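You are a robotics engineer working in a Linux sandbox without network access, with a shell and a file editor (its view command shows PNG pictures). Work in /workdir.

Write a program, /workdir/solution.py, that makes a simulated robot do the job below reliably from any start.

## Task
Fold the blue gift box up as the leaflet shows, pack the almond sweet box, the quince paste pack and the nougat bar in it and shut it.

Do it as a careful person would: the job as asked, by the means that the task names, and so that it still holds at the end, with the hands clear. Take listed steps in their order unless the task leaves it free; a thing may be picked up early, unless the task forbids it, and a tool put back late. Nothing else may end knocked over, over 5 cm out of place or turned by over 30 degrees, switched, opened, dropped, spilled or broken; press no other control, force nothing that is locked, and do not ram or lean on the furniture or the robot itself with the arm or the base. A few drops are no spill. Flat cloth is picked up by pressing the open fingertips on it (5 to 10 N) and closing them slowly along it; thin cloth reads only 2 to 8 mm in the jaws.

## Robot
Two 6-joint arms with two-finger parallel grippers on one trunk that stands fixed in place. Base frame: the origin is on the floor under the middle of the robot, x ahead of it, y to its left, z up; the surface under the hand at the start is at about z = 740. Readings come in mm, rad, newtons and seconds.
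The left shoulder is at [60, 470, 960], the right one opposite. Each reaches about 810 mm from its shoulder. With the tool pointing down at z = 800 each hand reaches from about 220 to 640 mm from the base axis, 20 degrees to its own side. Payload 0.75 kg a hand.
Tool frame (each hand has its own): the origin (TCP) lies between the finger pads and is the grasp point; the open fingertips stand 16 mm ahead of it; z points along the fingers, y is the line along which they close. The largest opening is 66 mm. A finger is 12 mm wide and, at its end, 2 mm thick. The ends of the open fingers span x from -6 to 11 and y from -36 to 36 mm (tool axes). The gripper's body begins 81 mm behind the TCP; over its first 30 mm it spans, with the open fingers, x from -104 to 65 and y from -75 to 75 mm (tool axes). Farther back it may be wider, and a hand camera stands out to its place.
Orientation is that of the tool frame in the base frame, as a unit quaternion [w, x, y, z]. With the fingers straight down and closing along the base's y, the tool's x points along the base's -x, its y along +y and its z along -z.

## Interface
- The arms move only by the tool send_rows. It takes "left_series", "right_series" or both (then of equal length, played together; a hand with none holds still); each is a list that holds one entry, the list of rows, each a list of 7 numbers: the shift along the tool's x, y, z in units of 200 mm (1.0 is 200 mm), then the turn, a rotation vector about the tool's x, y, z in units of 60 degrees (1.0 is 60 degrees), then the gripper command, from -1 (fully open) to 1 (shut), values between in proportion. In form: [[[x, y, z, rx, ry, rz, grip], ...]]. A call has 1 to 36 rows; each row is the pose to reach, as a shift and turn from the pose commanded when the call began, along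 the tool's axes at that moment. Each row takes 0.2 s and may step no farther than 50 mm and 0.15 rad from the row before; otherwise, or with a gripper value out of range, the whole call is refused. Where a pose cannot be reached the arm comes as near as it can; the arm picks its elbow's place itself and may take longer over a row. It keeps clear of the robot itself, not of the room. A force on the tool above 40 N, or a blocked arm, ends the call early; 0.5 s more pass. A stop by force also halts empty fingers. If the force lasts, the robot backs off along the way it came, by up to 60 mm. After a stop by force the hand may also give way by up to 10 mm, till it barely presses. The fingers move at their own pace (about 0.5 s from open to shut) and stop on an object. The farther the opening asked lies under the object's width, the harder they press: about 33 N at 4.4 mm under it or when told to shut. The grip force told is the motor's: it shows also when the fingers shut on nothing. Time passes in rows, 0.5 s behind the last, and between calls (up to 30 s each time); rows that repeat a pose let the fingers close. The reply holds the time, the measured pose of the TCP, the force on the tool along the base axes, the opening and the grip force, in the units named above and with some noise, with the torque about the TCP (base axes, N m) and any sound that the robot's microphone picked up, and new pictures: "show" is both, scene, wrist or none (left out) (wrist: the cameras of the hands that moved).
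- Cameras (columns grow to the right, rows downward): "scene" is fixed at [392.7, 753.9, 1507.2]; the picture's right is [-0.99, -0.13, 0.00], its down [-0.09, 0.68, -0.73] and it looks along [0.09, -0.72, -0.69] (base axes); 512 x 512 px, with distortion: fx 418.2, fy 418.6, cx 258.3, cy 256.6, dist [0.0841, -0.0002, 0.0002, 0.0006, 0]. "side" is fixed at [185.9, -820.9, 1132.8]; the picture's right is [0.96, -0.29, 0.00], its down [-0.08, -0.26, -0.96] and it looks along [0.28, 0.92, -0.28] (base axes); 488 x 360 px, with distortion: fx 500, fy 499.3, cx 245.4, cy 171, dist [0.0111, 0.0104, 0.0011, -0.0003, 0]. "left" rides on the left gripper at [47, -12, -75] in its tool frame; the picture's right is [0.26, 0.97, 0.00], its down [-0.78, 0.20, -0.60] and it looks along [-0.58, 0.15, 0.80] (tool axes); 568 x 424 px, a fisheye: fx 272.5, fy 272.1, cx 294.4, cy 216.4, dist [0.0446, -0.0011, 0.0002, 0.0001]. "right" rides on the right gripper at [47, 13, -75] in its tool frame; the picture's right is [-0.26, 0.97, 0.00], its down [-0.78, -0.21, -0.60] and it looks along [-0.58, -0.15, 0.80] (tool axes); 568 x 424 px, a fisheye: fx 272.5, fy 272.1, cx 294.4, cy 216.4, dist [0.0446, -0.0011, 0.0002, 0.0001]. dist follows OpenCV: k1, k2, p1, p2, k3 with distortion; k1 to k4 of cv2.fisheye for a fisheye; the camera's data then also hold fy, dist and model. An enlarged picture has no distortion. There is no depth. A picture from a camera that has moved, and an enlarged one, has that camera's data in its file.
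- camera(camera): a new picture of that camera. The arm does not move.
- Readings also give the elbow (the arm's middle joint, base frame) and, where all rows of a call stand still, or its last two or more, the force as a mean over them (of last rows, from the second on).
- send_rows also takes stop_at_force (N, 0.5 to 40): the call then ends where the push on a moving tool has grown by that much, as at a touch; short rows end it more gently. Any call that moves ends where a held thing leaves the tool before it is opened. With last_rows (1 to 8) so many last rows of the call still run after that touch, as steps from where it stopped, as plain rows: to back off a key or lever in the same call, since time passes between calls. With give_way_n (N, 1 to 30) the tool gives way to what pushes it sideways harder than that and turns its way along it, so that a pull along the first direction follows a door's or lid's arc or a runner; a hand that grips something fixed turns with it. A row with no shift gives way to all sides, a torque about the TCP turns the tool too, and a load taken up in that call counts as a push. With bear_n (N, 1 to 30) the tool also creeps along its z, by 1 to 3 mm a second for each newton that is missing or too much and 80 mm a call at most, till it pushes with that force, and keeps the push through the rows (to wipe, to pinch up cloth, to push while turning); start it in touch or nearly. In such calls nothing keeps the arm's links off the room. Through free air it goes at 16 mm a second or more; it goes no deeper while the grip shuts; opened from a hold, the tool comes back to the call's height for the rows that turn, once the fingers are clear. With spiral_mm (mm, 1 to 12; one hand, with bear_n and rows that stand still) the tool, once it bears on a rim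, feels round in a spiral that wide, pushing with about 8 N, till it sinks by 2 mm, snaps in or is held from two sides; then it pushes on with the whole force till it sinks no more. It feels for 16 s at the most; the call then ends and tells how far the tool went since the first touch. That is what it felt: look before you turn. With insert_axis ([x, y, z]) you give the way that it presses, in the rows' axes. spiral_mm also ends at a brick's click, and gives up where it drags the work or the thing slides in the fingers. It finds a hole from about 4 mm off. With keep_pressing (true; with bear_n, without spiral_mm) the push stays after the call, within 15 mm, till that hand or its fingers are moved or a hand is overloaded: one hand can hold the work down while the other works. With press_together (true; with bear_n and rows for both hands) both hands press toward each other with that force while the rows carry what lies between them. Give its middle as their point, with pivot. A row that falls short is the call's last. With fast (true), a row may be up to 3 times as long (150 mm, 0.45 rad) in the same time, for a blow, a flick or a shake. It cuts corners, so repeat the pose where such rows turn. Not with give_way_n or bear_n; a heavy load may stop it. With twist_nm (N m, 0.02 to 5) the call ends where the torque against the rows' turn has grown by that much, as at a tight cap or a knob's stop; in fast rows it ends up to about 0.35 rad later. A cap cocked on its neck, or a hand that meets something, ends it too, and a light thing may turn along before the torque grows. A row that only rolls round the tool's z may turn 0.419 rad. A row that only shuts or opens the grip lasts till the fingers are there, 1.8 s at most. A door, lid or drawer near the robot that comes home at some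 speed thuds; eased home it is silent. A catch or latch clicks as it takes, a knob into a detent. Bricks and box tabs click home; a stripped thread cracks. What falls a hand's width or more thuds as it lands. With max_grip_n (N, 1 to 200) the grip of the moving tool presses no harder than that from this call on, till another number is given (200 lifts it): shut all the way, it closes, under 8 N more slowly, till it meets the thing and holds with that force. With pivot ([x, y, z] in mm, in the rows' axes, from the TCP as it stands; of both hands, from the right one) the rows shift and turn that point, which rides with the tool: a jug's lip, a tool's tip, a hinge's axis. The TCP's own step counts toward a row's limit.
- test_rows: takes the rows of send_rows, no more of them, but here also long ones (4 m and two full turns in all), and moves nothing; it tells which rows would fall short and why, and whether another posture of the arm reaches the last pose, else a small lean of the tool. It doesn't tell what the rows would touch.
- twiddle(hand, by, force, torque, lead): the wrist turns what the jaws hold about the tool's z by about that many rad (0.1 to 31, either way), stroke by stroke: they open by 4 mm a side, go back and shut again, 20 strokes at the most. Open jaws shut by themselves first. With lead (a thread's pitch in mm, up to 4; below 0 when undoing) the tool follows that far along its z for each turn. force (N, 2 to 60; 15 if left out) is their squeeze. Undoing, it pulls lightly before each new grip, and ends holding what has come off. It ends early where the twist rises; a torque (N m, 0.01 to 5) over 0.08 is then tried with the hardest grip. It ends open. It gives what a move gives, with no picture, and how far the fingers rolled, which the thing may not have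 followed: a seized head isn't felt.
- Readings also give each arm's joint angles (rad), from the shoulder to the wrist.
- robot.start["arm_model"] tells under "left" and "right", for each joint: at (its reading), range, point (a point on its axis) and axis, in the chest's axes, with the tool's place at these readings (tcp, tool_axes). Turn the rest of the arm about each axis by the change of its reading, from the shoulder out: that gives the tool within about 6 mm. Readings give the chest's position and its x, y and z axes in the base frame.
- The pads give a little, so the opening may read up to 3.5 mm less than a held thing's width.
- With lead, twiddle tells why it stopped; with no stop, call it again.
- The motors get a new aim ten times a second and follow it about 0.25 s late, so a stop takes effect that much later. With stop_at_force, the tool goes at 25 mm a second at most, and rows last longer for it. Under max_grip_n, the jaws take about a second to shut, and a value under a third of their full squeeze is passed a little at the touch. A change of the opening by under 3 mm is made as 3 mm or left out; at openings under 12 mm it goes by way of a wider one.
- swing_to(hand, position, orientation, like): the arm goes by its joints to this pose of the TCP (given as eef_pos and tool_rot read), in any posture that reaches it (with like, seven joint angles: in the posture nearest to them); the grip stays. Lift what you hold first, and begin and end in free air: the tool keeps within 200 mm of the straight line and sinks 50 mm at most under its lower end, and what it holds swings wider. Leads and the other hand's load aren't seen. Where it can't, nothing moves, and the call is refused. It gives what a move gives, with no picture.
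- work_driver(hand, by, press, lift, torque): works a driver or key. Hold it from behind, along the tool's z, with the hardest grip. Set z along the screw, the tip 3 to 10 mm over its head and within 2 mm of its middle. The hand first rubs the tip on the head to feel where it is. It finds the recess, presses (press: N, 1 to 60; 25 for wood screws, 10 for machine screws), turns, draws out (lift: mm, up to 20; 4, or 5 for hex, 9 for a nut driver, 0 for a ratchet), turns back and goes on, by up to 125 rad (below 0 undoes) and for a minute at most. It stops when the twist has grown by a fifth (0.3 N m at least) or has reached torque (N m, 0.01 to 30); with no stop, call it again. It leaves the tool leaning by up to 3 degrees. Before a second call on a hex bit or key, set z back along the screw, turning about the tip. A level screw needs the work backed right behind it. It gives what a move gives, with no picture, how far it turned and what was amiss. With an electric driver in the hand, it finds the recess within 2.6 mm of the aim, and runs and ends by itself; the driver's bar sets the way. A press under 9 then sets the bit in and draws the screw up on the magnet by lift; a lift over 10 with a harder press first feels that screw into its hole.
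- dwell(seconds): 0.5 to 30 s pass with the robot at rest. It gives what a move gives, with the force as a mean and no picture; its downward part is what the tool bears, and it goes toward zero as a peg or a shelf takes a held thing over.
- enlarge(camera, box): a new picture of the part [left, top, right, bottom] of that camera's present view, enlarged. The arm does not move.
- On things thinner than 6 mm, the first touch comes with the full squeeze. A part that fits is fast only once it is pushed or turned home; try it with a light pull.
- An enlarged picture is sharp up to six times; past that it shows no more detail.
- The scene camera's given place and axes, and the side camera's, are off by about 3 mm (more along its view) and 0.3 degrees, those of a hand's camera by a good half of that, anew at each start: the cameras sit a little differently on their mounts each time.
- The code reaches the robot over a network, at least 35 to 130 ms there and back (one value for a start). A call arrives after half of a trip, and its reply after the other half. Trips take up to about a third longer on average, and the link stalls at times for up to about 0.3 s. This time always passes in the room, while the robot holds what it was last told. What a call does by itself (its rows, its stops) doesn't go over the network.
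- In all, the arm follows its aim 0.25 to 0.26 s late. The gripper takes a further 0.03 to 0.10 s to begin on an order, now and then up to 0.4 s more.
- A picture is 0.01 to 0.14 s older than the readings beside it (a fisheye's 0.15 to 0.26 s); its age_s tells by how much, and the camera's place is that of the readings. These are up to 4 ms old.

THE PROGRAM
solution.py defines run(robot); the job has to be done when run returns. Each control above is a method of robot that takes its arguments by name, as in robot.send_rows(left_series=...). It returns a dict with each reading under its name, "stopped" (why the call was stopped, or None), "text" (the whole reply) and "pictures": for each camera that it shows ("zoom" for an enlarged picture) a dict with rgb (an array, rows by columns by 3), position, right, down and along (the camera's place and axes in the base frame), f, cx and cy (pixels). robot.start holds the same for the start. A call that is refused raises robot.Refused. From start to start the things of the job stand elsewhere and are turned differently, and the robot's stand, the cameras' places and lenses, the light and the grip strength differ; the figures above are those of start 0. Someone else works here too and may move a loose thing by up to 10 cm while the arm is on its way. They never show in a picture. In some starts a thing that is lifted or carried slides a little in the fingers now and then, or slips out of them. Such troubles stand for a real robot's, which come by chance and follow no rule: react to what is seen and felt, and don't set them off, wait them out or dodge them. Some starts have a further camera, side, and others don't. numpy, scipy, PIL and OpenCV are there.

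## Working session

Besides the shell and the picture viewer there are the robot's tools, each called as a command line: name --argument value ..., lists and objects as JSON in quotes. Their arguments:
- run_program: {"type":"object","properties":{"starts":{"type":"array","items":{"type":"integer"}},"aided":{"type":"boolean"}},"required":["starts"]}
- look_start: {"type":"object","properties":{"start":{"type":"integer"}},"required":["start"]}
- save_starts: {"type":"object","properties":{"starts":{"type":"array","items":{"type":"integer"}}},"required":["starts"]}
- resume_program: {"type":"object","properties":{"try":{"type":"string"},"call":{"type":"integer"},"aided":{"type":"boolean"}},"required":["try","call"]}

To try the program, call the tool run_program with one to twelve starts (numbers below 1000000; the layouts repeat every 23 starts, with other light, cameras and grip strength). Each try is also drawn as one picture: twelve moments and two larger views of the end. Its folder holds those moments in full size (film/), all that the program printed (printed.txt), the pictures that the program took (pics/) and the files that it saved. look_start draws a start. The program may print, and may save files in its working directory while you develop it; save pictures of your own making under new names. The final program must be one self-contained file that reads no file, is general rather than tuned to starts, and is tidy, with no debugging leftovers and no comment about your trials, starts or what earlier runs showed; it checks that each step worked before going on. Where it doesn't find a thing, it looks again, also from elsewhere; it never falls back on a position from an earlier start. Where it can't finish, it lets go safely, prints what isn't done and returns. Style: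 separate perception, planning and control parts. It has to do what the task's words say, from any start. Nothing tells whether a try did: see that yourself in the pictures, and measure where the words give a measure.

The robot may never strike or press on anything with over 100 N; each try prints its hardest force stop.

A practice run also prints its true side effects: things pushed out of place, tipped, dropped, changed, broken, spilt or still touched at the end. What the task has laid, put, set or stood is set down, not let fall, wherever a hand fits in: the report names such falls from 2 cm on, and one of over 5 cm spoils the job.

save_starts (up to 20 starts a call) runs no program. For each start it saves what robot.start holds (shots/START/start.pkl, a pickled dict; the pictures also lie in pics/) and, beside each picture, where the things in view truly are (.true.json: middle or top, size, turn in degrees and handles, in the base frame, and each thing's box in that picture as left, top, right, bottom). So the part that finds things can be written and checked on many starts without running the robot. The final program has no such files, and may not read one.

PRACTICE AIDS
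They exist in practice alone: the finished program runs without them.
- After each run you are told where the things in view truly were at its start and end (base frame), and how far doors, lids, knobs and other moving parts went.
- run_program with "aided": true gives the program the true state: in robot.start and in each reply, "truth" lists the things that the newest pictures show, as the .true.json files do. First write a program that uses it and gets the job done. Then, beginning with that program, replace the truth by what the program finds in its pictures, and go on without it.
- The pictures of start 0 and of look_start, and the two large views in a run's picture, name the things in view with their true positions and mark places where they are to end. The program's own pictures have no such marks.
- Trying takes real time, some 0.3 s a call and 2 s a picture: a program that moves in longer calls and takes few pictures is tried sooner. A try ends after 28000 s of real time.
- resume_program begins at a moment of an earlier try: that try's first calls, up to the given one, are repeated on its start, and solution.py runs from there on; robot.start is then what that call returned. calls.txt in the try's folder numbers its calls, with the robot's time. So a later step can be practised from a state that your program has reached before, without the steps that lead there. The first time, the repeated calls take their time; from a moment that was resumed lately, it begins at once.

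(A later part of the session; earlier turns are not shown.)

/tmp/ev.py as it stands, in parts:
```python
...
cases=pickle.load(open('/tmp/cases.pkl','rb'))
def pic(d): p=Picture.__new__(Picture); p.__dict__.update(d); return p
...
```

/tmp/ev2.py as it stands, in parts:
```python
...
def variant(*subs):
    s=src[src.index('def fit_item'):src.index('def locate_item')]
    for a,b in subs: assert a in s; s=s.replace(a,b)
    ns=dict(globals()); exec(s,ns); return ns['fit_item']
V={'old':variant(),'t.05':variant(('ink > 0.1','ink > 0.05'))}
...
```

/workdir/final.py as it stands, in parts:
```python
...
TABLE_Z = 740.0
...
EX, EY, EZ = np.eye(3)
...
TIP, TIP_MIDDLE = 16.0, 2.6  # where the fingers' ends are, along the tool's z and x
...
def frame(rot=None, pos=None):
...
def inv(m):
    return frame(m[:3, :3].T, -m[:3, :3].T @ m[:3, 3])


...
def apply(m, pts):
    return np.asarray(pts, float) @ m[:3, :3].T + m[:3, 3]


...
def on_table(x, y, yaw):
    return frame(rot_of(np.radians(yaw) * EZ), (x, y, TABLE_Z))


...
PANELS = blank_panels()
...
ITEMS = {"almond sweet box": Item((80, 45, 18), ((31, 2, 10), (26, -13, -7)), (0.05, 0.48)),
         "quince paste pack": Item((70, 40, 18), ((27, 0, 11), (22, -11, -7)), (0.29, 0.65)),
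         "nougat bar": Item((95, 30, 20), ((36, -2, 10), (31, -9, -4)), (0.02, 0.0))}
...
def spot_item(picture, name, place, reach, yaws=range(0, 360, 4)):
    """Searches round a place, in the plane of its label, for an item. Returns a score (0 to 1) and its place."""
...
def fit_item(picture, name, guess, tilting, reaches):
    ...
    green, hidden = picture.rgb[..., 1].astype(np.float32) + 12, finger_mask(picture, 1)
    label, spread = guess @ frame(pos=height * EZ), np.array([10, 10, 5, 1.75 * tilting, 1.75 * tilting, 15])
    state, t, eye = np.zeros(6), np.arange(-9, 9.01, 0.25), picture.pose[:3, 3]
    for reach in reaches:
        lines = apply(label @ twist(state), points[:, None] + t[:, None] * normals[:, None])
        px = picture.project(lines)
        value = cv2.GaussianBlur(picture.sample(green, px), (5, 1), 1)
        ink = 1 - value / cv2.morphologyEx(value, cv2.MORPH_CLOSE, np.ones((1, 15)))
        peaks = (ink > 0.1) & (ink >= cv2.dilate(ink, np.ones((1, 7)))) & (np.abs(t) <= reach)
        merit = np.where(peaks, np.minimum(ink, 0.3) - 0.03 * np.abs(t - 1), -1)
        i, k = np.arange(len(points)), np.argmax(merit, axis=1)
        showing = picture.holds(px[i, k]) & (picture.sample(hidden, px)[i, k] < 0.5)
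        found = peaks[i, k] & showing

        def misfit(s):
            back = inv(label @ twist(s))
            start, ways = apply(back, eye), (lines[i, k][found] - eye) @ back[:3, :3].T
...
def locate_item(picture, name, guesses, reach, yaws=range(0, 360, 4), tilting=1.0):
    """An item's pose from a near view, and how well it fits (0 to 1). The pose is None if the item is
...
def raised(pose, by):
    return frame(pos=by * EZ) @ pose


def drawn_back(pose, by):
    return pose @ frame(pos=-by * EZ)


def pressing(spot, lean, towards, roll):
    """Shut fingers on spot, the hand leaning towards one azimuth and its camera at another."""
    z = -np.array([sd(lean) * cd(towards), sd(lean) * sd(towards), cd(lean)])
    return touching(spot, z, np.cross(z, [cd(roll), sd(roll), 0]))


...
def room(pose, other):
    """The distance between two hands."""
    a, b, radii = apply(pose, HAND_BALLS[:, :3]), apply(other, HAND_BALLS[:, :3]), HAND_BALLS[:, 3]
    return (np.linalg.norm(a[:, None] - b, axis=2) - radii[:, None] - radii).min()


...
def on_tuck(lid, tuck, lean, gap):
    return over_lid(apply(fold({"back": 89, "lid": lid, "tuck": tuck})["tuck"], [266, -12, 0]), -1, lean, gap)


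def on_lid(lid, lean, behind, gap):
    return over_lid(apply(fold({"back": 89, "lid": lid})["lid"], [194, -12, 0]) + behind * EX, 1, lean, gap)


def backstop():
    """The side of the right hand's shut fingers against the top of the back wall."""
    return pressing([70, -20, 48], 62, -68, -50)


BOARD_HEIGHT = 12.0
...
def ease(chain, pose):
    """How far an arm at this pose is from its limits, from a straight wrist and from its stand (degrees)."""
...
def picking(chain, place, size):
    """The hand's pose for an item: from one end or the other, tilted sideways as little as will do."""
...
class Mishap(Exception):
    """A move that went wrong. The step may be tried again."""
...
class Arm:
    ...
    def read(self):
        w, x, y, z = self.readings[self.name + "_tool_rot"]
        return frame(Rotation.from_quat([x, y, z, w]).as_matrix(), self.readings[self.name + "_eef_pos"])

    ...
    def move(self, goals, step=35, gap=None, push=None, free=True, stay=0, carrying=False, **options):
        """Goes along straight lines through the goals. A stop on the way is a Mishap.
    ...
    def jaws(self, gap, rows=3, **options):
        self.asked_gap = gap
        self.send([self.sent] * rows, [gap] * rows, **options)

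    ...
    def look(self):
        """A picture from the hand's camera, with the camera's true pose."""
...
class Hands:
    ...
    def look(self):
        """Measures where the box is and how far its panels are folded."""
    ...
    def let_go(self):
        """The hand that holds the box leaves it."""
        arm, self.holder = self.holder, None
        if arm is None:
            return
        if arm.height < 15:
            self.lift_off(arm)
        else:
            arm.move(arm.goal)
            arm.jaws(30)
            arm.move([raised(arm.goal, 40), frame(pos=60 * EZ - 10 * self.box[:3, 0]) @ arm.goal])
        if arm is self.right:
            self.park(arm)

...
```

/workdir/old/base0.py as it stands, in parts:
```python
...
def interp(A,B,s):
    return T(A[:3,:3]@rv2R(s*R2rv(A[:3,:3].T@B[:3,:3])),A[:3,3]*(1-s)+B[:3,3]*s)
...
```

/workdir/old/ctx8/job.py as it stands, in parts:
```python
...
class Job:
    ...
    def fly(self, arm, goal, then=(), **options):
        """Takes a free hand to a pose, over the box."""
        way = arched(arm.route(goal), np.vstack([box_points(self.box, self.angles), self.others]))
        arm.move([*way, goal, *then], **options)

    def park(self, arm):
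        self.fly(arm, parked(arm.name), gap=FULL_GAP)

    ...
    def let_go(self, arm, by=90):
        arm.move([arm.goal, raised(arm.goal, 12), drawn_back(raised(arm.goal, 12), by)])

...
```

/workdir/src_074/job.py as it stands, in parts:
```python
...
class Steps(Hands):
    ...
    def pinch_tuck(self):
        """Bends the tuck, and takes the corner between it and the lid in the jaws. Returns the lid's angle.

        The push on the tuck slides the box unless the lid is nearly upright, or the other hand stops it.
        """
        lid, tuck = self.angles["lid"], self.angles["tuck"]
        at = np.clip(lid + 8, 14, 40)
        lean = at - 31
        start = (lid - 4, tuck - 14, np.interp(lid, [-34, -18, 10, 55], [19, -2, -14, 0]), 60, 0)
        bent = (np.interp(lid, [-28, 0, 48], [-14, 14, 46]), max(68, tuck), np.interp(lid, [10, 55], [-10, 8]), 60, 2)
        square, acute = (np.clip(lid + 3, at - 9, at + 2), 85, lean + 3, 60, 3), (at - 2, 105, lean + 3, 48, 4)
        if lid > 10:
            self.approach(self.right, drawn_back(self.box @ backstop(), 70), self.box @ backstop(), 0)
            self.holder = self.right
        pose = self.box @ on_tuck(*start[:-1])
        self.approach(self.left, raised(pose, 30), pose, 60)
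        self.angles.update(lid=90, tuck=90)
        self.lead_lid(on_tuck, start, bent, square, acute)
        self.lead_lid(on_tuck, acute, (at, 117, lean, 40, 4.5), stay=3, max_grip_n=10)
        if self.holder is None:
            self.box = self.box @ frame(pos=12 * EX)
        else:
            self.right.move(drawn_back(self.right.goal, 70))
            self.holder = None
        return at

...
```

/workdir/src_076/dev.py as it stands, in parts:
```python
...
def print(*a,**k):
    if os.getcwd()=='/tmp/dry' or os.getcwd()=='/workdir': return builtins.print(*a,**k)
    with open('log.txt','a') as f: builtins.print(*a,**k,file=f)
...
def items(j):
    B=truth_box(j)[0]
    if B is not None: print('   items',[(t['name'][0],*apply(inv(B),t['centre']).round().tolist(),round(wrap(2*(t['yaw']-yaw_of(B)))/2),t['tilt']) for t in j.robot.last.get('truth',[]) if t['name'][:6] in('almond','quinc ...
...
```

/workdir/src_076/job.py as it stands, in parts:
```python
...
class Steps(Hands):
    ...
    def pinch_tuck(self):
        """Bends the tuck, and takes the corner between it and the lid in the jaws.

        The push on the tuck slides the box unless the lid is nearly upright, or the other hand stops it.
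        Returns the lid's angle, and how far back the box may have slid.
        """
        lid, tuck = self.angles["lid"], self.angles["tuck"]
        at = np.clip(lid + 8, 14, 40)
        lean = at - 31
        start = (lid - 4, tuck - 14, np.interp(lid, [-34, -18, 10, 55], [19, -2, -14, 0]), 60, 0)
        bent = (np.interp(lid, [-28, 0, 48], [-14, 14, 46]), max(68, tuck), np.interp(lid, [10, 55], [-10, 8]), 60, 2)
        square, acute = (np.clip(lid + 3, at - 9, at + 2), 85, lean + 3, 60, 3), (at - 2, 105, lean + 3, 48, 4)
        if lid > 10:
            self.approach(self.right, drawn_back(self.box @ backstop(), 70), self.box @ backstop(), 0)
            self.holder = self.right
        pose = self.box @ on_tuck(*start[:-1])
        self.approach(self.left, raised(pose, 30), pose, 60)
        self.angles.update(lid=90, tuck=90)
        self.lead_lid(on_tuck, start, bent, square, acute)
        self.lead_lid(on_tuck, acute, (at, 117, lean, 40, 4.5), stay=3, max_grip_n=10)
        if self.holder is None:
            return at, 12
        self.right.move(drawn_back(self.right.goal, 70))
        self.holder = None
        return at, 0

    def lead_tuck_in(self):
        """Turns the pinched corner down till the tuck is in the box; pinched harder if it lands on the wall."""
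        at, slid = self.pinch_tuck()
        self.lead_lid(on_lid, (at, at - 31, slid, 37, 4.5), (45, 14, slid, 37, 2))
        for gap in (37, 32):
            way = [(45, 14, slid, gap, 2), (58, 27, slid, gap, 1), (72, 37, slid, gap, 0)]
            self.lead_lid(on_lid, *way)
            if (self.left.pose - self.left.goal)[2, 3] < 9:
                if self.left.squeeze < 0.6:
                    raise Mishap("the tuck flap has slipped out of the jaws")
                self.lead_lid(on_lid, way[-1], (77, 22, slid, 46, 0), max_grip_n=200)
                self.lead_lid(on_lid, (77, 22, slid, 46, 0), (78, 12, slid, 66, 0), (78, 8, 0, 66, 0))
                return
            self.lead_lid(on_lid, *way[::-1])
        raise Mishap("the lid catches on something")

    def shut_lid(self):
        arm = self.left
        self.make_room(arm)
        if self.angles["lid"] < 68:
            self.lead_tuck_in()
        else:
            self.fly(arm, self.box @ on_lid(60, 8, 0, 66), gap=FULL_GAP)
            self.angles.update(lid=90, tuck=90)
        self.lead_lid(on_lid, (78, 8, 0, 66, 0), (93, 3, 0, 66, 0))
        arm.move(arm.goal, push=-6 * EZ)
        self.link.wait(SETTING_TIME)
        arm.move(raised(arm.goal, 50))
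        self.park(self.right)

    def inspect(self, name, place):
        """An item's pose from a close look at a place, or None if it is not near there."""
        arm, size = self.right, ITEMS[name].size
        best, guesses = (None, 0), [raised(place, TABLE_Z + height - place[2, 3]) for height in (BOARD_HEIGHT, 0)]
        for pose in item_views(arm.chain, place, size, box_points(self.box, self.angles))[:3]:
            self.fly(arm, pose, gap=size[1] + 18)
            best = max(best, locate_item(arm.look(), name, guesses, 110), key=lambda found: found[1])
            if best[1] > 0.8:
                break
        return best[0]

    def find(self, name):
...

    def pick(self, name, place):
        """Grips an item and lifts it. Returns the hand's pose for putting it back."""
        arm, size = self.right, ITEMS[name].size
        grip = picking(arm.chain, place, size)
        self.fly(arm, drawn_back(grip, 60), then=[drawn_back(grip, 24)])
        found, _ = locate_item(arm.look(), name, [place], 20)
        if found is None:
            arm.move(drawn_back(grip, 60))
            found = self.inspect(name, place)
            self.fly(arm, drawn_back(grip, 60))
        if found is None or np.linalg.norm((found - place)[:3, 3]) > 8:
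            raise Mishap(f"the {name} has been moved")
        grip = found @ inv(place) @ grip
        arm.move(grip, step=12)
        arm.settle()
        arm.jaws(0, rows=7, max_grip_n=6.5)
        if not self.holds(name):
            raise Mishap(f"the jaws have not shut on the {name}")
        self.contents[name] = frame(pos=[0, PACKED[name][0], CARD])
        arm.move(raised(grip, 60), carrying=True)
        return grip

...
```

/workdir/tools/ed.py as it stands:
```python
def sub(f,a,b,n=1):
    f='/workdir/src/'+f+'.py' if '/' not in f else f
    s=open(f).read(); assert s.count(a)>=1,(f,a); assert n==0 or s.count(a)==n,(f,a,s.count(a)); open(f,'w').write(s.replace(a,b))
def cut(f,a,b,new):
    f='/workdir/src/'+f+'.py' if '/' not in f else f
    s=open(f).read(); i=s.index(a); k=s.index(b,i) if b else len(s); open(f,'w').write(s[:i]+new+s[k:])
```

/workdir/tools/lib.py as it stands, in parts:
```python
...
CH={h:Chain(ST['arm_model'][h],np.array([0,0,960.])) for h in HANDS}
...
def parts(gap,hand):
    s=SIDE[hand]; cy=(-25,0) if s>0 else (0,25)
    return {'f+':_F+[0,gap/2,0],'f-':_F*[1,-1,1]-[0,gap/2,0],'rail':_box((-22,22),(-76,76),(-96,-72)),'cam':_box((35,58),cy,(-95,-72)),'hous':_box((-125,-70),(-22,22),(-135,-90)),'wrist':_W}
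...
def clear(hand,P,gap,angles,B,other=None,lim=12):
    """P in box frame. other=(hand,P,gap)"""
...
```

```bash
cd /workdir; cat > /tmp/ev3.py <<'E'
exec(open('/tmp/ev2.py').read().split("def one")[0])
V['t.07']=variant(('ink > 0.1','ink > 0.07'))
def one(i):
    f,name,d,P,dist=cases[i]; p=pic(d); out=[]
    for other in ITEMS:
        if other==name: continue
        score,place=max((spot_item(p,other,raised(P,TABLE_Z+h-P[2,3]),20,[*range(-12,13,4),*range(168,193,4)]) for h in (12,0)),key=lambda x:x[0])
        if score>.40:
            out.append((f,name[0],other[0],round(score,2),[ (lambda b:(round(b[1],2),round(b[0][2,3]-740)))(max((fit(p,other,place@frame(pos=s*EY),1.0,re) for re in ((5,4,3,2,1.5),(2,2,3,2,1.5)) for s in (0,1.2,-1.2)),key=lambda x:x[1])) for fit in V.values()]))
    return out
if __name__=='__main__':
    O=sum(Pool(2).map(one,range(len(cases))),[])
    print(len(O))
    for o in O: print(*o[:4],[(float(a),b) for a,b in o[4]])
E
time python3 /tmp/ev3.py | tail -n 40
```

```text
27
075_start11/item_0603 a q 0.4 [(0.65, 0), (0.54, 0), (0.6, 0)]
075_start11/item_0633 q a 0.44 [(1.0, -2), (1.0, -2), (1.0, -2)]
075_start13/item_0583 a q 0.42 [(0.56, 9), (0.65, 9), (0.59, 8)]
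075_start18/item_0534 a q 0.43 [(0.5, 6), (0.54, 6), (0.54, 6)]
075_start18/item_0538 a q 0.43 [(0.32, 13), (0.4, 13), (0.37, 12)]
075_start2/item_0530 a q 0.41 [(0.43, 4), (0.56, 4), (0.54, 4)]
075_start2/item_0533 a q 0.51 [(0.44, 6), (0.47, 6), (0.49, 6)]
075_start20/item_0511 a q 0.42 [(0.63, -2), (0.28, 4), (0.62, 0)]
075_start20/item_0514 a q 0.44 [(0.6, 2), (0.41, 8), (0.4, 9)]
075_start20/item_0582 n q 0.41 [(0.47, 11), (0.47, 11), (0.49, 11)]
075_start20/item_0608 n q 0.4 [(0.47, 11), (0.47, 11), (0.47, 11)]
075_start20/item_0627 n q 0.41 [(0.47, 3), (0.51, 4), (0.5, 4)]
075_start20/item_0660 n q 0.4 [(0.5, 11), (0.5, 11), (0.5, 10)]
075_start21/item_0591 a q 0.46 [(0.59, 1), (0.57, 1), (0.57, 0)]
075_start22/item_0559 q a 0.42 [(1.0, -2), (1.0, -2), (1.0, -2)]
075_start23/item_0504 a q 0.42 [(0.18, 12), (0.19, 12), (0.16, 17)]
075_start23/item_0504 a n 0.4 [(0.55, 9), (0.55, 9), (0.46, 10)]
075_start23/item_0507 a q 0.41 [(0.16, 12), (0.19, 11), (0.18, 11)]
075_start23/item_0536 q a 0.52 [(0.91, 0), (0.91, 0), (0.91, 0)]
075_start23/item_0567 n q 0.42 [(0.39, 11), (0.38, 10), (0.34, 8)]
075_start23/item_0570 n q 0.44 [(0.45, 9), (0.47, 10), (0.47, 10)]
075_start24/item_0521 a q 0.43 [(0.63, -3), (0.41, 5), (0.47, -2)]
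075_start24/item_0524 a q 0.45 [(0.57, 1), (0.34, 7), (0.62, 0)]
075_start24/item_0605 n q 0.41 [(0.02, 12), (0.02, 12), (0.02, 12)]
075_start28/item_0537 a q 0.41 [(0.5, 8), (0.59, 8), (0.57, 8)]
075_start28/item_0566 q a 0.43 [(1.0, -1), (1.0, -1), (1.0, -1)]
075_start31/item_0650 a q 0.45 [(0.59, 2), (0.57, 8), (0.56, 8)]
real	0m15.220s
user	0m26.124s
sys	0m1.325s
```

```bash
cd /workdir; cat > /tmp/e.py <<'E'
exec(open('/workdir/tools/ed.py').read())
sub('item','(ink > 0.1)','(ink > 0.05)')
sub('job','''        """Bends the tuck, and takes the corner between it and the lid in the jaws.

        The push on the tuck slides the box unless the lid is nearly upright, or the other hand stops it.
        Returns the lid's angle, and how far back the box may have slid.
''','''        """Bends the tuck, and takes the corner between it and the lid in the jaws. Returns the lid's angle.

        Unless the lid is nearly upright, the tuck's spring pushes the box away; so the other hand stands behind it.
''')
sub('job','''        if self.holder is None:
            return at, 12
        self.right.move(drawn_back(self.right.goal, 70))
        self.holder = None
        return at, 0
''','''        return at
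''')
sub('job','''        at, slid = self.pinch_tuck()
''','''        at, slid = self.pinch_tuck(), 12  # The hand keeps so far back, in case the box has slid.
''')
sub('job','''        arm.move(raised(arm.goal, 50))
        self.park(self.right)

    def inspect''','''        arm.move(raised(arm.goal, 50))
        self.let_go()

    def inspect''')
sub('work','if arm.height < 15:','if arm.height < 15 or arm.gap < 1:')
sub('job','''        """An item's pose from a close look at a place, or None if it is not near there."""
        arm, size = self.right, ITEMS[name].size
        best, guesses = (None, 0), [''','''        """An item's pose from close looks at a place, or None if it is not near there.

        Of poses that fit only in part, the one nearest to the board's height is taken.
        """
        arm, size = self.right, ITEMS[name].size
        doubtful, guesses = [], [''')
sub('job','''            best = max(best, locate_item(arm.look(), name, guesses, 110), key=lambda found: found[1])
            if best[1] > 0.8:
                break
        return best[0]
''','''            found, share = locate_item(arm.look(), name, guesses, 110)
            if share > 0.8:
                return found
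            if found is not None:
                doubtful.append(found)
        return min(doubtful, key=lambda found: abs(found[2, 3] - TABLE_Z - BOARD_HEIGHT), default=None)
''')
a=open('/workdir/src/job.py').read(); i=a.index('    def pick(self'); j=a.index('        arm.move(grip, step=12)')
sub('job',a[i:j],'''    def close_in(self, name, place):
        """Brings the open jaws over an item, aiming anew till two looks agree. Returns the pose for the grip."""
        arm = self.right
        for _ in range(3):
            grip = picking(arm.chain, place, ITEMS[name].size)
            self.fly(arm, drawn_back(grip, 60), then=[drawn_back(grip, 24)])
            found, _ = locate_item(arm.look(), name, [place], 20)
            if found is None:
                arm.move(drawn_back(grip, 60))
                found = self.inspect(name, place)
                if found is None:
                    break
                self.fly(arm, drawn_back(grip, 60))
            if np.linalg.norm((found - place)[:3, 3]) < 8:
                return found @ inv(place) @ grip
            arm.move(drawn_back(grip, 60))
            place = found
        raise Mishap(f"the {name} is not where it was seen")

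    def pick(self, name, place):
        """Grips an item and lifts it. Returns the hand's pose for putting it back."""
        arm, grip = self.right, self.close_in(name, place)
''')
E
python3 /tmp/e.py; diff -r src_076 src; for d in runs/075_start*; do echo "$d: $(grep -E 'Trying|stop|!|SYNC|Back' $d/log.txt | grep -v click | cut -c1-110 | tr '\n' ';')"; done
```

```text
diff -r src_076/item.py src/item.py
75c75
<         peaks = (ink > 0.1) & (ink >= cv2.dilate(ink, np.ones((1, 7)))) & (np.abs(t) <= reach)
---
>         peaks = (ink > 0.05) & (ink >= cv2.dilate(ink, np.ones((1, 7)))) & (np.abs(t) <= reach)
diff -r src_076/job.py src/job.py
284c284
<         """Bends the tuck, and takes the corner between it and the lid in the jaws.
---
>         """Bends the tuck, and takes the corner between it and the lid in the jaws. Returns the lid's angle.
286,287c286
<         The push on the tuck slides the box unless the lid is nearly upright, or the other hand stops it.
<         Returns the lid's angle, and how far back the box may have slid.
---
>         Unless the lid is nearly upright, the tuck's spring pushes the box away; so the other hand stands behind it.
303,307c302
<         if self.holder is None:
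<             return at, 12
<         self.right.move(drawn_back(self.right.goal, 70))
<         self.holder = None
<         return at, 0
---
>         return at
311c306
<         at, slid = self.pinch_tuck()
---
>         at, slid = self.pinch_tuck(), 12  # The hand keeps so far back, in case the box has slid.
337c332
<         self.park(self.right)
---
>         self.let_go()
340c335,338
<         """An item's pose from a close look at a place, or None if it is not near there."""
---
>         """An item's pose from close looks at a place, or None if it is not near there.
> 
>         Of poses that fit only in part, the one nearest to the board's height is taken.
>         """
342c340
<         best, guesses = (None, 0), [raised(place, TABLE_Z + height - place[2, 3]) for height in (BOARD_HEIGHT, 0)]
---
>         doubtful, guesses = [], [raised(place, TABLE_Z + height - place[2, 3]) for height in (BOARD_HEIGHT, 0)]
345,348c343,348
<             best = max(best, locate_item(arm.look(), name, guesses, 110), key=lambda found: found[1])
<             if best[1] > 0.8:
<                 break
<         return best[0]
---
>             found, share = locate_item(arm.look(), name, guesses, 110)
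>             if share > 0.8:
>                 return found
>             if found is not None:
>                 doubtful.append(found)
>         return min(doubtful, key=lambda found: abs(found[2, 3] - TABLE_Z - BOARD_HEIGHT), default=None)
362a363,381
>     def close_in(self, name, place):
>         """Brings the open jaws over an item, aiming anew till two looks agree. Returns the pose for the grip."""
>         arm = self.right
>         for _ in range(3):
>             grip = picking(arm.chain, place, ITEMS[name].size)
>             self.fly(arm, drawn_back(grip, 60), then=[drawn_back(grip, 24)])
>             found, _ = locate_item(arm.look(), name, [place], 20)
>             if found is None:
>                 arm.move(drawn_back(grip, 60))
>                 found = self.inspect(name, place)
>                 if found is None:
>                     break
>                 self.fly(arm, drawn_back(grip, 60))
>             if np.linalg.norm((found - place)[:3, 3]) < 8:
>                 return found @ inv(place) @ grip
>             arm.move(drawn_back(grip, 60))
>             place = found
>         raise Mishap(f"the {name} is not where it was seen")
> 
365,375c384
<         arm, size = self.right, ITEMS[name].size
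<         grip = picking(arm.chain, place, size)
<         self.fly(arm, drawn_back(grip, 60), then=[drawn_back(grip, 24)])
<         found, _ = locate_item(arm.look(), name, [place], 20)
<         if found is None:
<             arm.move(drawn_back(grip, 60))
<             found = self.inspect(name, place)
<             self.fly(arm, drawn_back(grip, 60))
<         if found is None or np.linalg.norm((found - place)[:3, 3]) > 8:
<             raise Mishap(f"the {name} has been moved")
<         grip = found @ inv(place) @ grip
---
>         arm, grip = self.right, self.close_in(name, place)
diff -r src_076/work.py src/work.py
117c117
<         if arm.height < 15:
---
>         if arm.height < 15 or arm.gap < 1:
runs/075_start11: Trying to fold the panel 'left inner': send_rows was refused: row 4 steps farther than a row can; nothing move;   ! 63 left hand out of reach, approached as far as the arm can: row 1 (row 1: the arm can't take;Trying to fold the panel 'front': the right hand does not bear on the blank;Trying to fold the panel 'front': the right hand does not bear on the blank;
runs/075_start13: 
runs/075_start18:    stop 119 row 21 (right hand): the force on the tool passed its limit at 4;Trying to fold the panel 'front': stopped in row 21 (right hand): the force on the tool passed its limit at 40;
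runs/075_start19: 
runs/075_start2: 
runs/075_start20: Trying to pack the nougat bar: the nougat bar has been moved;Trying to pack the nougat bar: the nougat bar has been moved;Trying to pack the nougat bar: the nougat bar has been moved;Trying to pack the nougat bar: the nougat bar has been moved;Trying to pack the nougat bar: the nougat bar has been moved;
runs/075_start21: Trying to fold the panel 'left inner': send_rows was refused: row 6 steps farther than a row can; nothing move;Trying to fold the panel 'left inner': send_rows was refused: row 4 steps farther than a row can; nothing move;
runs/075_start22: Trying to fold the panel 'front': the right hand does not bear on the blank;
runs/075_start23: 
runs/075_start24: Trying to fold the panel 'front': the right hand does not bear on the blank;   stop 253 row 9 (right hand): the force on the tool passed its limit at 40;
runs/075_start28: 
runs/075_start31: 
```

```bash
cd /workdir; cat > /tmp/c.py <<'E'
exec(open('/workdir/tools/lib.py').read())
A={k:90.0 for k in PANELS}; A['floor']=0
for B in (on_table(388,101,-6),on_table(340,104,-12),on_table(425,92,-16)):
    print(B[:2,3],'backstop',clear('right',backstop(),0,{**A,'lid':28,'tuck':135},B))
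    print('  lift',clear('right',raised(backstop(),12),0,{**A,'lid':90,'tuck':90},B),clear('right',drawn_back(raised(backstop(),12),45),0,{**A,'lid':20,'tuck':90},B))
    for key,lid,tuck in (((40,9,12,37),28,130),((45,14,12,37),30,138),((58,27,12,37),45,140),((72,37,12,37),60,140),((77,22,12,46),65,128),((78,12,12,66),68,104),((78,8,0,66),72,104),((93,3,0,66),90,90)):
        P=on_lid(*key); print('  ',key,apply(P,[TIP_MIDDLE,0,TIP]).round(),'room %.0f'%room(P,backstop()),clear('left',P,key[-1],{**A,'lid':lid,'tuck':tuck},B,('right',backstop(),0),lim=3))
E
python3 /tmp/c.py; cat tools/dry.py | head -80; cat dry.sh
```

```text
[388. 101.] backstop q[  39   67   47   71   59 -138] r577 f+/back 0 f+/lid 0 f+/RW 5 f-/back 5 f-/lid 6
  lift q[  39   66   48   70   59 -137] r575 f+/back 5 f+/lid 5 f-/back 6 f-/lid 6 q[  36   60   56   71   62 -141] r559 
   (40, 9, 12, 37) [  6. -12. 121.] room 7 q[ 51  29  84  -5  58 -43] r488 f+/lid -1 f-/tuck -1 hous/Ohous 28
   (45, 14, 12, 37) [  1. -12. 115.] room 9 q[ 54  29  87 -13  56 -36] r480 f+/lid -1 hous/Ohous 26
   (58, 27, 12, 37) [ -8. -12.  98.] room 31 q[ 59  26  98 -32  43 -15] r439 f+/lid -1
   (72, 37, 12, 37) [-15. -12.  79.] room 46 q[ 64  28 105 -55  39   9] r413 f+/lid -1
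   (77, 22, 12, 46) [-23. -12.  76.] room 33 q[ 59  28  99 -26  43 -19] r438 f+/lid -1
   (78, 12, 12, 66) [-34. -12.  76.] room 24 q[ 57  29  94 -12  50 -32] r455 f+/lid -1
   (78, 8, 0, 66) [-47. -12.  79.] room 31 q[ 55  27  97  -4  47 -39] r444 f+/lid -1
   (93, 3, 0, 66) [-49. -12.  62.] room 22 q[ 52  28  99   7  44 -49] r438 f+/lid -1
[340. 104.] backstop q[  44   55   73   85   48 -153] r519 f+/back 0 f+/lid 0 f+/RW 5 f-/back 5 f-/lid 6
  lift q[  44   54   74   84   48 -151] r518 f+/back 5 f+/lid 5 f-/back 6 f-/lid 6 q[  40   48   82   83   50 -154] r495 
   (40, 9, 12, 37) [  6. -12. 121.] room 7 q[ 55  24  94  -5  54 -45] r456 f+/lid -1 f-/tuck -1 hous/Ohous 28
   (45, 14, 12, 37) [  1. -12. 115.] room 9 q[ 58  23  96 -13  51 -36] r446 f+/lid -1 hous/Ohous 26
   (58, 27, 12, 37) [ -8. -12.  98.] room 31 q[ 64  21 108 -35  39 -13] r404 f+/lid -1
   (72, 37, 12, 37) [-15. -12.  79.] room 46 q[ 69  23 114 -59  36  15] r377 f+/lid -1
   (77, 22, 12, 46) [-23. -12.  76.] room 33 q[ 64  23 108 -28  39 -17] r403 f+/lid -1
   (78, 12, 12, 66) [-34. -12.  76.] room 24 q[ 61  24 103 -13  45 -32] r420 f+/lid -1
   (78, 8, 0, 66) [-47. -12.  79.] room 31 q[ 59  22 106  -4  44 -40] r410 f+/lid -1
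   (93, 3, 0, 66) [-49. -12.  62.] room 22 q[ 56  23 107   8  40 -52] r405 f+/lid -1
[425.  92.] backstop q[  37   63   56   76   51 -141] r560 f+/back 0 f+/lid 0 f+/RW 5 f-/back 5 f-/lid 6
  lift q[  37   62   57   75   51 -140] r559 f+/back 5 f+/lid 5 f-/back 6 f-/lid 6 q[  34   55   66   76   54 -144] r538 
   (40, 9, 12, 37) [  6. -12. 121.] room 7 q[ 48  35  75  -2  61 -58] r515 f+/lid -1 f-/tuck -1 hous/Ohous 28
   (45, 14, 12, 37) [  1. -12. 115.] room 9 q[ 50  33  80 -10  56 -51] r501 f+/lid -1 hous/Ohous 26
   (58, 27, 12, 37) [ -8. -12.  98.] room 31 q[ 54  28  95 -27  38 -33] r451 f+/lid -1
   (72, 37, 12, 37) [-15. -12.  79.] room 46 q[ 58  29 104 -55  29  -4] r418 f+/lid -1
   (77, 22, 12, 46) [-23. -12.  76.] room 33 q[ 54  30  95 -22  39 -37] r451 f+/lid -1
   (78, 12, 12, 66) [-34. -12.  76.] room 24 q[ 52  32  89  -9  50 -48] r472 f+/lid -1
   (78, 8, 0, 66) [-47. -12.  79.] room 31 q[ 51  30  91  -1  49 -55] r465 f+/lid -1
   (93, 3, 0, 66) [-49. -12.  62.] room 22 q[ 47  33  91   9  49 -64] r465 f+/lid -1
"""kinematic dry run of solution.py (dev only): reach, limits, table/platform/hand clearance"""
import pickle,sys,os,base64,inspect
exec(open('/workdir/tools/srch.py').read())
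from scipy.spatial import cKDTree
ns={'__name__':'sol'}; exec(compile(open('/workdir/solution.py').read(),'solution.py','exec'),ns)
class Mock:
    class Refused(Exception): pass
    def __init__(s):
        s.start=dict(ST); s.t=0; s.n=0
        if ns.get('STATE'):
            _,st,arms,start,rd=pickle.loads(base64.b64decode(ns['STATE'])); s.start.update(rd); s.start.update({k:v for k,v in start.items() if k!='pictures'}); s.off={h:arms[h]['offset'] for h in HANDS}
        else: s.off={h:np.zeros(6) for h in HANDS}
        s.ch={h:Chain(s.start['arm_model'][h],np.array(s.start['chest position'])) for h in HANDS}
        s.q={h:np.array(s.start[h+'_joint angles'])[[0,1,3,4,5,6]] for h in HANDS}; s.cmd={h:s.ch[h].pose(s.q[h]) for h in HANDS}; s.gap={h:66 for h in HANDS}
        s.start.pop('truth',None); s.key=None; s.board=float(os.environ.get('BOARD',10))
    def out(s):
        o={'time_s':s.t,'stopped':None,'text':'','pictures':ST['pictures']}
        for h in HANDS:
            P=s.ch[h].pose(s.q[h]); o[h+'_eef_pos']=P[:3,3]; o[h+'_tool_rot']=np.roll(Rotation.from_matrix(P[:3,:3]).as_quat(),1)
            o[h+'_joint angles']=np.insert(s.q[h],2,0); o[h+'_finger_gap']=s.gap[h]; o[h+'_wrist_force']=[0,0,17]; o[h+'_grasp_force']=3
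        return o
    def body(s,h):
        P,pts,_=s.ch[h].links(s.q[h]+s.off[h]); G={k:apply(P,v[::3]) for k,v in parts(s.gap[h],h).items()}
        G['fore']=np.array([pts[2]*a+pts[4]*(1-a) for a in np.linspace(0,1,15)]); return G
    def send_rows(s,**kw):
        s.n+=1; bad={}
        def flag(k,v):
            bad[k]=min(bad.get(k,1e9),v)
        for h in HANDS:
            if h+'_series' not in kw: continue
            rows=kw[h+'_series'][0]; assert len(rows)<=36; base=s.cmd[h]; o=s.body('left' if h=='right' else 'right'); tr={k:cKDTree(v) for k,v in o.items()}
            for r in rows:
                P=base@frame(rot_of(np.array(r[3:6])*np.pi/3),np.array(r[:3])*200); q=s.ch[h].solve(P,s.q[h]); s.gap[h]=max(2,(1-r[6])*33)
                if not s.ch[h].reaches(P,q): flag(h+' UNREACH q%s'%np.degrees(q).round(-1).astype(int),0)
                if np.abs(q-s.q[h]).max()>.45: flag(h+' jump J5=%d'%np.degrees(q[4]).round(-1),-np.degrees(np.abs(q-s.q[h]).max()))
                s.q[h]=q; s.cmd[h]=P; s.t+=.2
                for k,X in s.body(h).items():
                    rr=32 if k=='fore' else 0
                    if k[:2] not in('f+','f-') and X[:,2].min()-rr<752: flag(f'{h} {k}/table',X[:,2].min()-rr-740)
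                    d=np.hypot(np.maximum(X[:,0]-PLAT[0],0),np.maximum(X[:,2]-PLAT[1],0)).min()-rr
                    if d<25: flag(f'{h} {k}/plat',d)
                    j=ns['JOB']
                    if k[:2] not in('f+','f-'):
                        key=str(j.angles)
                        if s.key!=key: s.key,s.tree=key,cloud([j.angles]) if any(abs(a)>3 for a in j.angles.values()) else None
                        if s.tree is not None:
                            d,i=s.tree.query(apply(inv(j.box),X)); i=i[d.argmin()]; d=d.min()-rr
                            if d<10: flag(f'{h} {k}/{CLOUDN[i]}',d)
                    d=np.hypot(np.maximum(X[:,1]-s.board,0),np.maximum(X[:,2]-772,0)).min()
                    if d<8: flag(f'{h} {k}/board',d)
                    for k2,t in tr.items():
                        d=t.query(X)[0].min()-rr-(32 if k2=='fore' else 0)
                        if d<25: flag(f'{h} {k}/other {k2}',d)
        s.t+=.5
        if bad: print('   DRY',[f.function+':%d'%(f.lineno-f.frame.f_code.co_firstlineno) for f in inspect.stack(0) if f.function not in('send_rows','send','move','g','run','<module>','shift','travel','call','approach','fly')][:2],' | '.join(f'{k} {v:.0f}' for k,v in list(bad.items())[:5]))
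        return s.out()
    def __getattr__(s,k): return lambda **kw: s.out()
os.makedirs('/tmp/dry',exist_ok=True); os.chdir('/tmp/dry')
ns['STIFFNESS']=ns['STIFFNESS']*(1 if '-k' in sys.argv else 1e6)
ns['sync']=lambda j,**k:None
def _look(j):
    if j.holder is j.left: j.let_go()
    for g in list(ns['box_views'](j.left.chain,j.right.goal,j.box,j.angles))[:int(os.environ.get('VIEWS',2))]: j.fly(j.left,g,gap=66)
    j.angles={k:np.float64(v) for k,v in j.angles.items()}; j.seen=dict(j.angles)
ns['Hands'].look=_look; ns['Hands'].glance=lambda *a,**k:None; ns['record']=lambda *a,**k:None
def _survey(j):
    j.box=on_table(*eval(os.environ.get('AT','377,130,0'))); j.stations=ns['stations_for'](j.box)
    if 'OFF' in os.environ:
        for k,v in j.stations.items(): v[-1]=tuple(np.array(v[-1])+eval(os.environ['OFF']))
    return True
ns['Steps'].survey=_survey
_pr=ns['Steps'].press_rim
def _press(j,s): _pr(j,s); j.link.clicks+=1
ns['Steps'].is_packed=lambda j,n:n in j.contents
ns['Steps'].press_rim=_press
_take=ns['Arm'].jaws
ns['Steps'].holds=lambda j,n:True
def _spot(p,name,place,*a,**k):
    j=ns['JOB']; return 0.9,ns['true_item'](j,name)[0]
ns['spot_item']=_spot
python3 tools/dry.py "$@" 2>&1 | tr ';' '\n' | grep -v '^ *[a-z_]*:[0-9]*$' | grep -v '^ *$' | cut -c1-200
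```

```bash
cd /workdir; cat > /tmp/c.py <<'E'
exec(open('/workdir/tools/lib.py').read())
from scipy.spatial import cKDTree
A={k:90.0 for k in PANELS}; A['floor']=0
L=[(on_lid(*k),k[-1]) for k in ((40,9,12,37),(45,14,12,37),(58,27,12,37),(78,12,12,66),(93,3,0,66),(20,-11,12,37))]
for lid,tuck in ((12,55),(25,55),(45,56),(45,82),(60,50)):
    at=np.clip(lid+8,14,40); lean=at-31
    start=(lid-4,tuck-14,np.interp(lid,[-34,-18,10,55],[19,-2,-14,0]),60); bent=(np.interp(lid,[-28,0,48],[-14,14,46]),max(68,tuck),np.interp(lid,[10,55],[-10,8]),60)
    L+=[(on_tuck(*k),k[-1]) for k in(start,bent,(np.clip(lid+3,at-9,at+2),85,lean+3,60),(at-2,105,lean+3,48),(at,117,lean,40))]
T=cKDTree(np.vstack([apply(P,np.vstack(list(parts(g,'left').values()))[::3]) for P,g in L]))
R=np.vstack(list(parts(0,'right').values()))[::2]; RB=np.vstack([v for k,v in parts(0,'right').items() if k[0]!='f'])[::2]
Bs=[on_table(388,101,-6),on_table(340,104,-12),on_table(425,92,-16),on_table(400,120,5)]
out=[]
for lean in (50,56,62,68):
  for tow in (-78,-68,-58,-48):
    for roll in range(-180,180,10):
        P=pressing([70,-20,48],lean,tow,roll); d=T.query(apply(P,R))[0].min(); low=apply(P,RB)[:,2].min()
        if d<20 and (lean,tow,roll)!=(62,-68,-50): continue
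        e=min(ease(CH['right'],B@p) for B in Bs for p in (P,drawn_back(P,70)))
        if e>3 and low>30 or (lean,tow,roll)==(62,-68,-50): out.append((round(d),lean,tow,roll,round(e),round(low),'y.u %.2f'%P[0,1]))
out.sort(reverse=True)
for o in out[:25]+[o for o in out if o[1:4]==(62,-68,-50)]: print(o,clear('right',pressing([70,-20,48],*o[1:4]),0,{**A,'lid':28,'tuck':135},Bs[0],lim=8))
E
python3 /tmp/c.py
```

```text
(27, 62, -68, -50, -90, 45, 'y.u -0.66') q[  39   67   47   71   59 -138] r577 f+/back 0 f+/lid 0 f+/RW 5 f-/back 5 f-/lid 6
(27, 62, -68, -50, -90, 45, 'y.u -0.66') q[  39   67   47   71   59 -138] r577 f+/back 0 f+/lid 0 f+/RW 5 f-/back 5 f-/lid 6
```

```bash
cd /workdir; cat > /tmp/c2.py <<'E'
exec(open('/tmp/c.py').read().split('out=[]')[0])
Bs=[on_table(340,104,-12),on_table(360,104,-11),on_table(388,101,-6),on_table(400,110,-3)]
P=backstop(); print([[round(ease(CH['right'],B@p)) for p in (P,drawn_back(P,70))] for B in Bs+[on_table(425,92,-16),on_table(400,120,5)]])
out=[]
for lean in (44,50,56,62,68):
  for tow in (-100,-88,-78,-68,-58):
    for roll in range(-180,180,10):
        P=pressing([70,-20,48],lean,tow,roll); d=T.query(apply(P,R))[0].min(); low=apply(P,RB)[:,2].min()
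        if d<25 or low<25: continue
        e=[round(min(ease(CH['right'],B@p) for p in (P,drawn_back(P,70)))) for B in Bs]
        if min(e[:3])>0: out.append((round(d),lean,tow,roll,e,round(low),'y.u %.2f'%P[0,1]))
out.sort(reverse=True)
for o in out[:30]: print(o,clear('right',pressing([70,-20,48],*o[1:4]),0,{**A,'lid':28,'tuck':135},Bs[2],lim=8))
E
python3 /tmp/c2.py
```

```text
[[15, 19], [12, 21], [3, 12], [-90, 4], [7, 17], [-90, -90]]
(52, 68, -78, -90, [16, 14, 7, -90], 38, 'y.u -0.89') q[ 40  63  60  88  51 -86] r551 f+/back -1 f+/lid -1 f+/RBE 3 f+/RO 1 f+/RR 1 f+/RI 1 f+/RW -1
(47, 56, -68, 140, [16, 12, 3, -90], 26, 'y.u 0.53') q[40 67 44 62 59 41] r582 f+/back 3 f+/lid 4 f-/back -1 f-/lid -1 f-/RW 5
(45, 56, -78, 130, [19, 17, 10, 3], 26, 'y.u 0.63') q[42 60 59 69 46 37] r555 f+/back 3 f+/lid 3 f-/back -1 f-/lid -1 f-/RW -1
(43, 62, -78, -130, [17, 14, 7, -90], 25, 'y.u -0.43') q[ 40  63  57  78  48 -37] r558 f+/back 5 f+/lid 5
(43, 56, -78, 140, [19, 17, 10, 3], 38, 'y.u 0.47') q[42 60 59 69 46 26] r554 f+/back 1 f+/lid 1 f-/back -1 f-/lid -1 f-/RR 7 f-/RI 7 f-/RW -1 cam/lid 8
(42, 68, -78, -80, [17, 14, 7, -90], 38, 'y.u -0.98') q[  40   63   61   88   50 -111] r549 f+/back -1 f+/lid -1 f+/RBE -1 f+/RO -1 f+/RR 2 f+/RI 2 f+/RW 0
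(42, 62, -78, -120, [17, 15, 7, -90], 28, 'y.u -0.54') q[ 40  63  57  78  48 -44] r557 f+/back 4 f+/lid 4
(42, 56, -68, 150, [16, 12, 3, -90], 38, 'y.u 0.37') q[40 67 44 62 59 29] r581 f+/back 2 f+/lid 3 f-/back -1 f-/lid -1 f-/RW 2
(41, 50, -68, 100, [16, 13, 2, -90], 27, 'y.u 0.96') q[ 41  68  40  53  60 110] r587 f-/back 3 f-/lid 3 f-/RW 6 rail/lid 5 rail/RW 5
(40, 68, -88, -100, [19, 17, 12, 7], 38, 'y.u -0.88') q[ 42  58  71 102  41 -96] r525 f+/back -1 f+/lid -1 f+/RBE -0 f+/RO -1 f+/RR -1 f+/RI -1 f+/RW -1 f-/back 4 f-/lid 8 f-/RBE 4 f-/RO 3 rail/lid 2 rail/RW 2
(40, 62, -78, -100, [18, 15, 8, -90], 40, 'y.u -0.81') q[ 41  62  58  78  48 -66] r555 f+/back -0 f+/lid -1 f+/RW 0 rail/lid 7 rail/RW 7
(39, 62, -78, -110, [18, 15, 8, -90], 32, 'y.u -0.67') q[ 40  62  58  78  48 -54] r557 f+/back 2 f+/lid 2 f+/RW 4 rail/lid 7 rail/RW 7
(39, 56, -88, 130, [11, 13, 14, 9], 38, 'y.u 0.57') q[44 56 69 78 35 23] r532 f+/back -0 f+/lid -0 f-/back -1 f-/lid -1 f-/RBE 5 f-/RO 3 f-/RR 3 f-/RI 3 f-/RW -1 cam/lid -1 cam/RW 2
(39, 56, -88, 120, [11, 13, 14, 9], 26, 'y.u 0.71') q[44 56 68 78 35 34] r532 f+/back 3 f+/lid 3 f-/back -1 f-/lid -1 f-/RBE 4 f-/RO 3 f-/RR 3 f-/RI 3 f-/RW -1
(39, 50, -68, 140, [16, 13, 3, -90], 38, 'y.u 0.56') q[41 67 40 54 59 52] r586 f+/back 4 f+/lid 4 f-/back -0 f-/lid -0
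(39, 50, -68, 110, [16, 13, 2, -90], 26, 'y.u 0.94') q[41 68 40 53 60 95] r587 f-/back 6 f-/lid 6
(39, 50, -78, 100, [19, 17, 10, -90], 26, 'y.u 0.98') q[43 60 55 58 47 95] r563 f-/back -1 f-/lid -1 f-/RBE 7 f-/RO 5 f-/RR 4 f-/RI 4 f-/RW -0 rail/lid 1 rail/RW 1
(38, 68, -88, -90, [19, 17, 12, 7], 38, 'y.u -1.00') q[  42   58   72  102   41 -121] r523 f+/back -1 f+/lid -1 f+/RBE -1 f+/RO -1 f+/RR -1 f+/RI -1 f+/RW -1
(38, 50, -88, 90, [9, 12, 14, 9], 26, 'y.u 1.00') q[45 56 64 62 35 96] r542 f-/back -1 f-/lid -1 f-/RO 6 f-/RR 4 f-/RI 4 f-/RW -1 rail/lid -1 rail/tuck 1 rail/RW 0
(37, 56, -78, 150, [19, 17, 10, 3], 35, 'y.u 0.34') q[42 60 59 70 46 17] r554 f+/back -0 f+/lid -0 f-/back -1 f-/lid -1 f-/RBE 8 f-/RO 7 f-/RR 5 f-/RI 5 f-/RW -1 cam/lid 7 cam/RW 7
(37, 56, -88, 140, [11, 13, 14, 9], 35, 'y.u 0.43') q[44 56 69 78 35 14] r531 f+/back -1 f+/lid -1 f+/RW 7 f-/back -1 f-/lid -1 f-/RBE 5 f-/RO 3 f-/RR 2 f-/RI 2 f-/RW -1 cam/lid -0 cam/RW -0
(37, 50, -78, 110, [19, 17, 9, -90], 26, 'y.u 0.93') q[43 61 54 58 47 80] r563 f-/back 3 f-/lid 3 f-/RO 8 f-/RW 6
(36, 62, -88, -140, [17, 18, 12, 7], 25, 'y.u -0.36') q[ 42  58  68  90  38 -44] r532 f+/back 1 f+/lid 1 f+/RR 7 f+/RI 8 f+/RW 1 f-/back 0 f-/lid 0 f-/RBE 2 f-/RO 0 f-/RR 3 f-/RI 3 f-/RW 0
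(36, 56, -68, 160, [16, 12, 3, -90], 35, 'y.u 0.23') q[40 67 45 62 59 20] r580 f+/back 1 f+/lid 2 f-/back -1 f-/lid -1 f-/RR 6 f-/RI 6 f-/RW 1
(35, 62, -78, -90, [18, 15, 8, -90], 54, 'y.u -0.93') q[ 41  62  59  79  48 -83] r554 f+/back -1 f+/lid -1 f+/RBE 7 f+/RO 5 f+/RR 4 f+/RI 4 f+/RW -1 rail/lid 5 rail/RW 5
(35, 50, -68, 150, [16, 13, 3, -90], 49, 'y.u 0.40') q[41 67 41 54 59 41] r586 f+/back 2 f+/lid 3 f-/back -1 f-/lid -1 f-/RW 6
(35, 50, -68, 130, [16, 13, 2, -90], 30, 'y.u 0.72') q[41 68 40 53 60 65] r587 f+/back 5 f+/lid 6 f-/back 1 f-/lid 1
(35, 50, -78, 120, [19, 17, 10, -90], 30, 'y.u 0.81') q[43 60 55 58 47 65] r563 f+/back 6 f+/lid 7 f-/back 0 f-/lid 0
(35, 50, -88, 100, [9, 12, 14, 9], 26, 'y.u 0.97') q[45 56 64 62 35 81] r542 f-/back -1 f-/lid -1 f-/RBE 3 f-/RO 1 f-/RR -0 f-/RI -0 f-/RW -1 rail/lid -1 rail/RW -1
(34, 62, -88, -130, [17, 18, 12, 7], 28, 'y.u -0.48') q[ 42  58  69  90  38 -51] r532 f+/back 1 f+/lid -1 f+/RR 5 f+/RI 5 f+/RW 0 f-/back 1 f-/lid 1 f-/RBE 3 f-/RO 1 f-/RR 3 f-/RI 3 f-/RW 1 rail/lid 7
```

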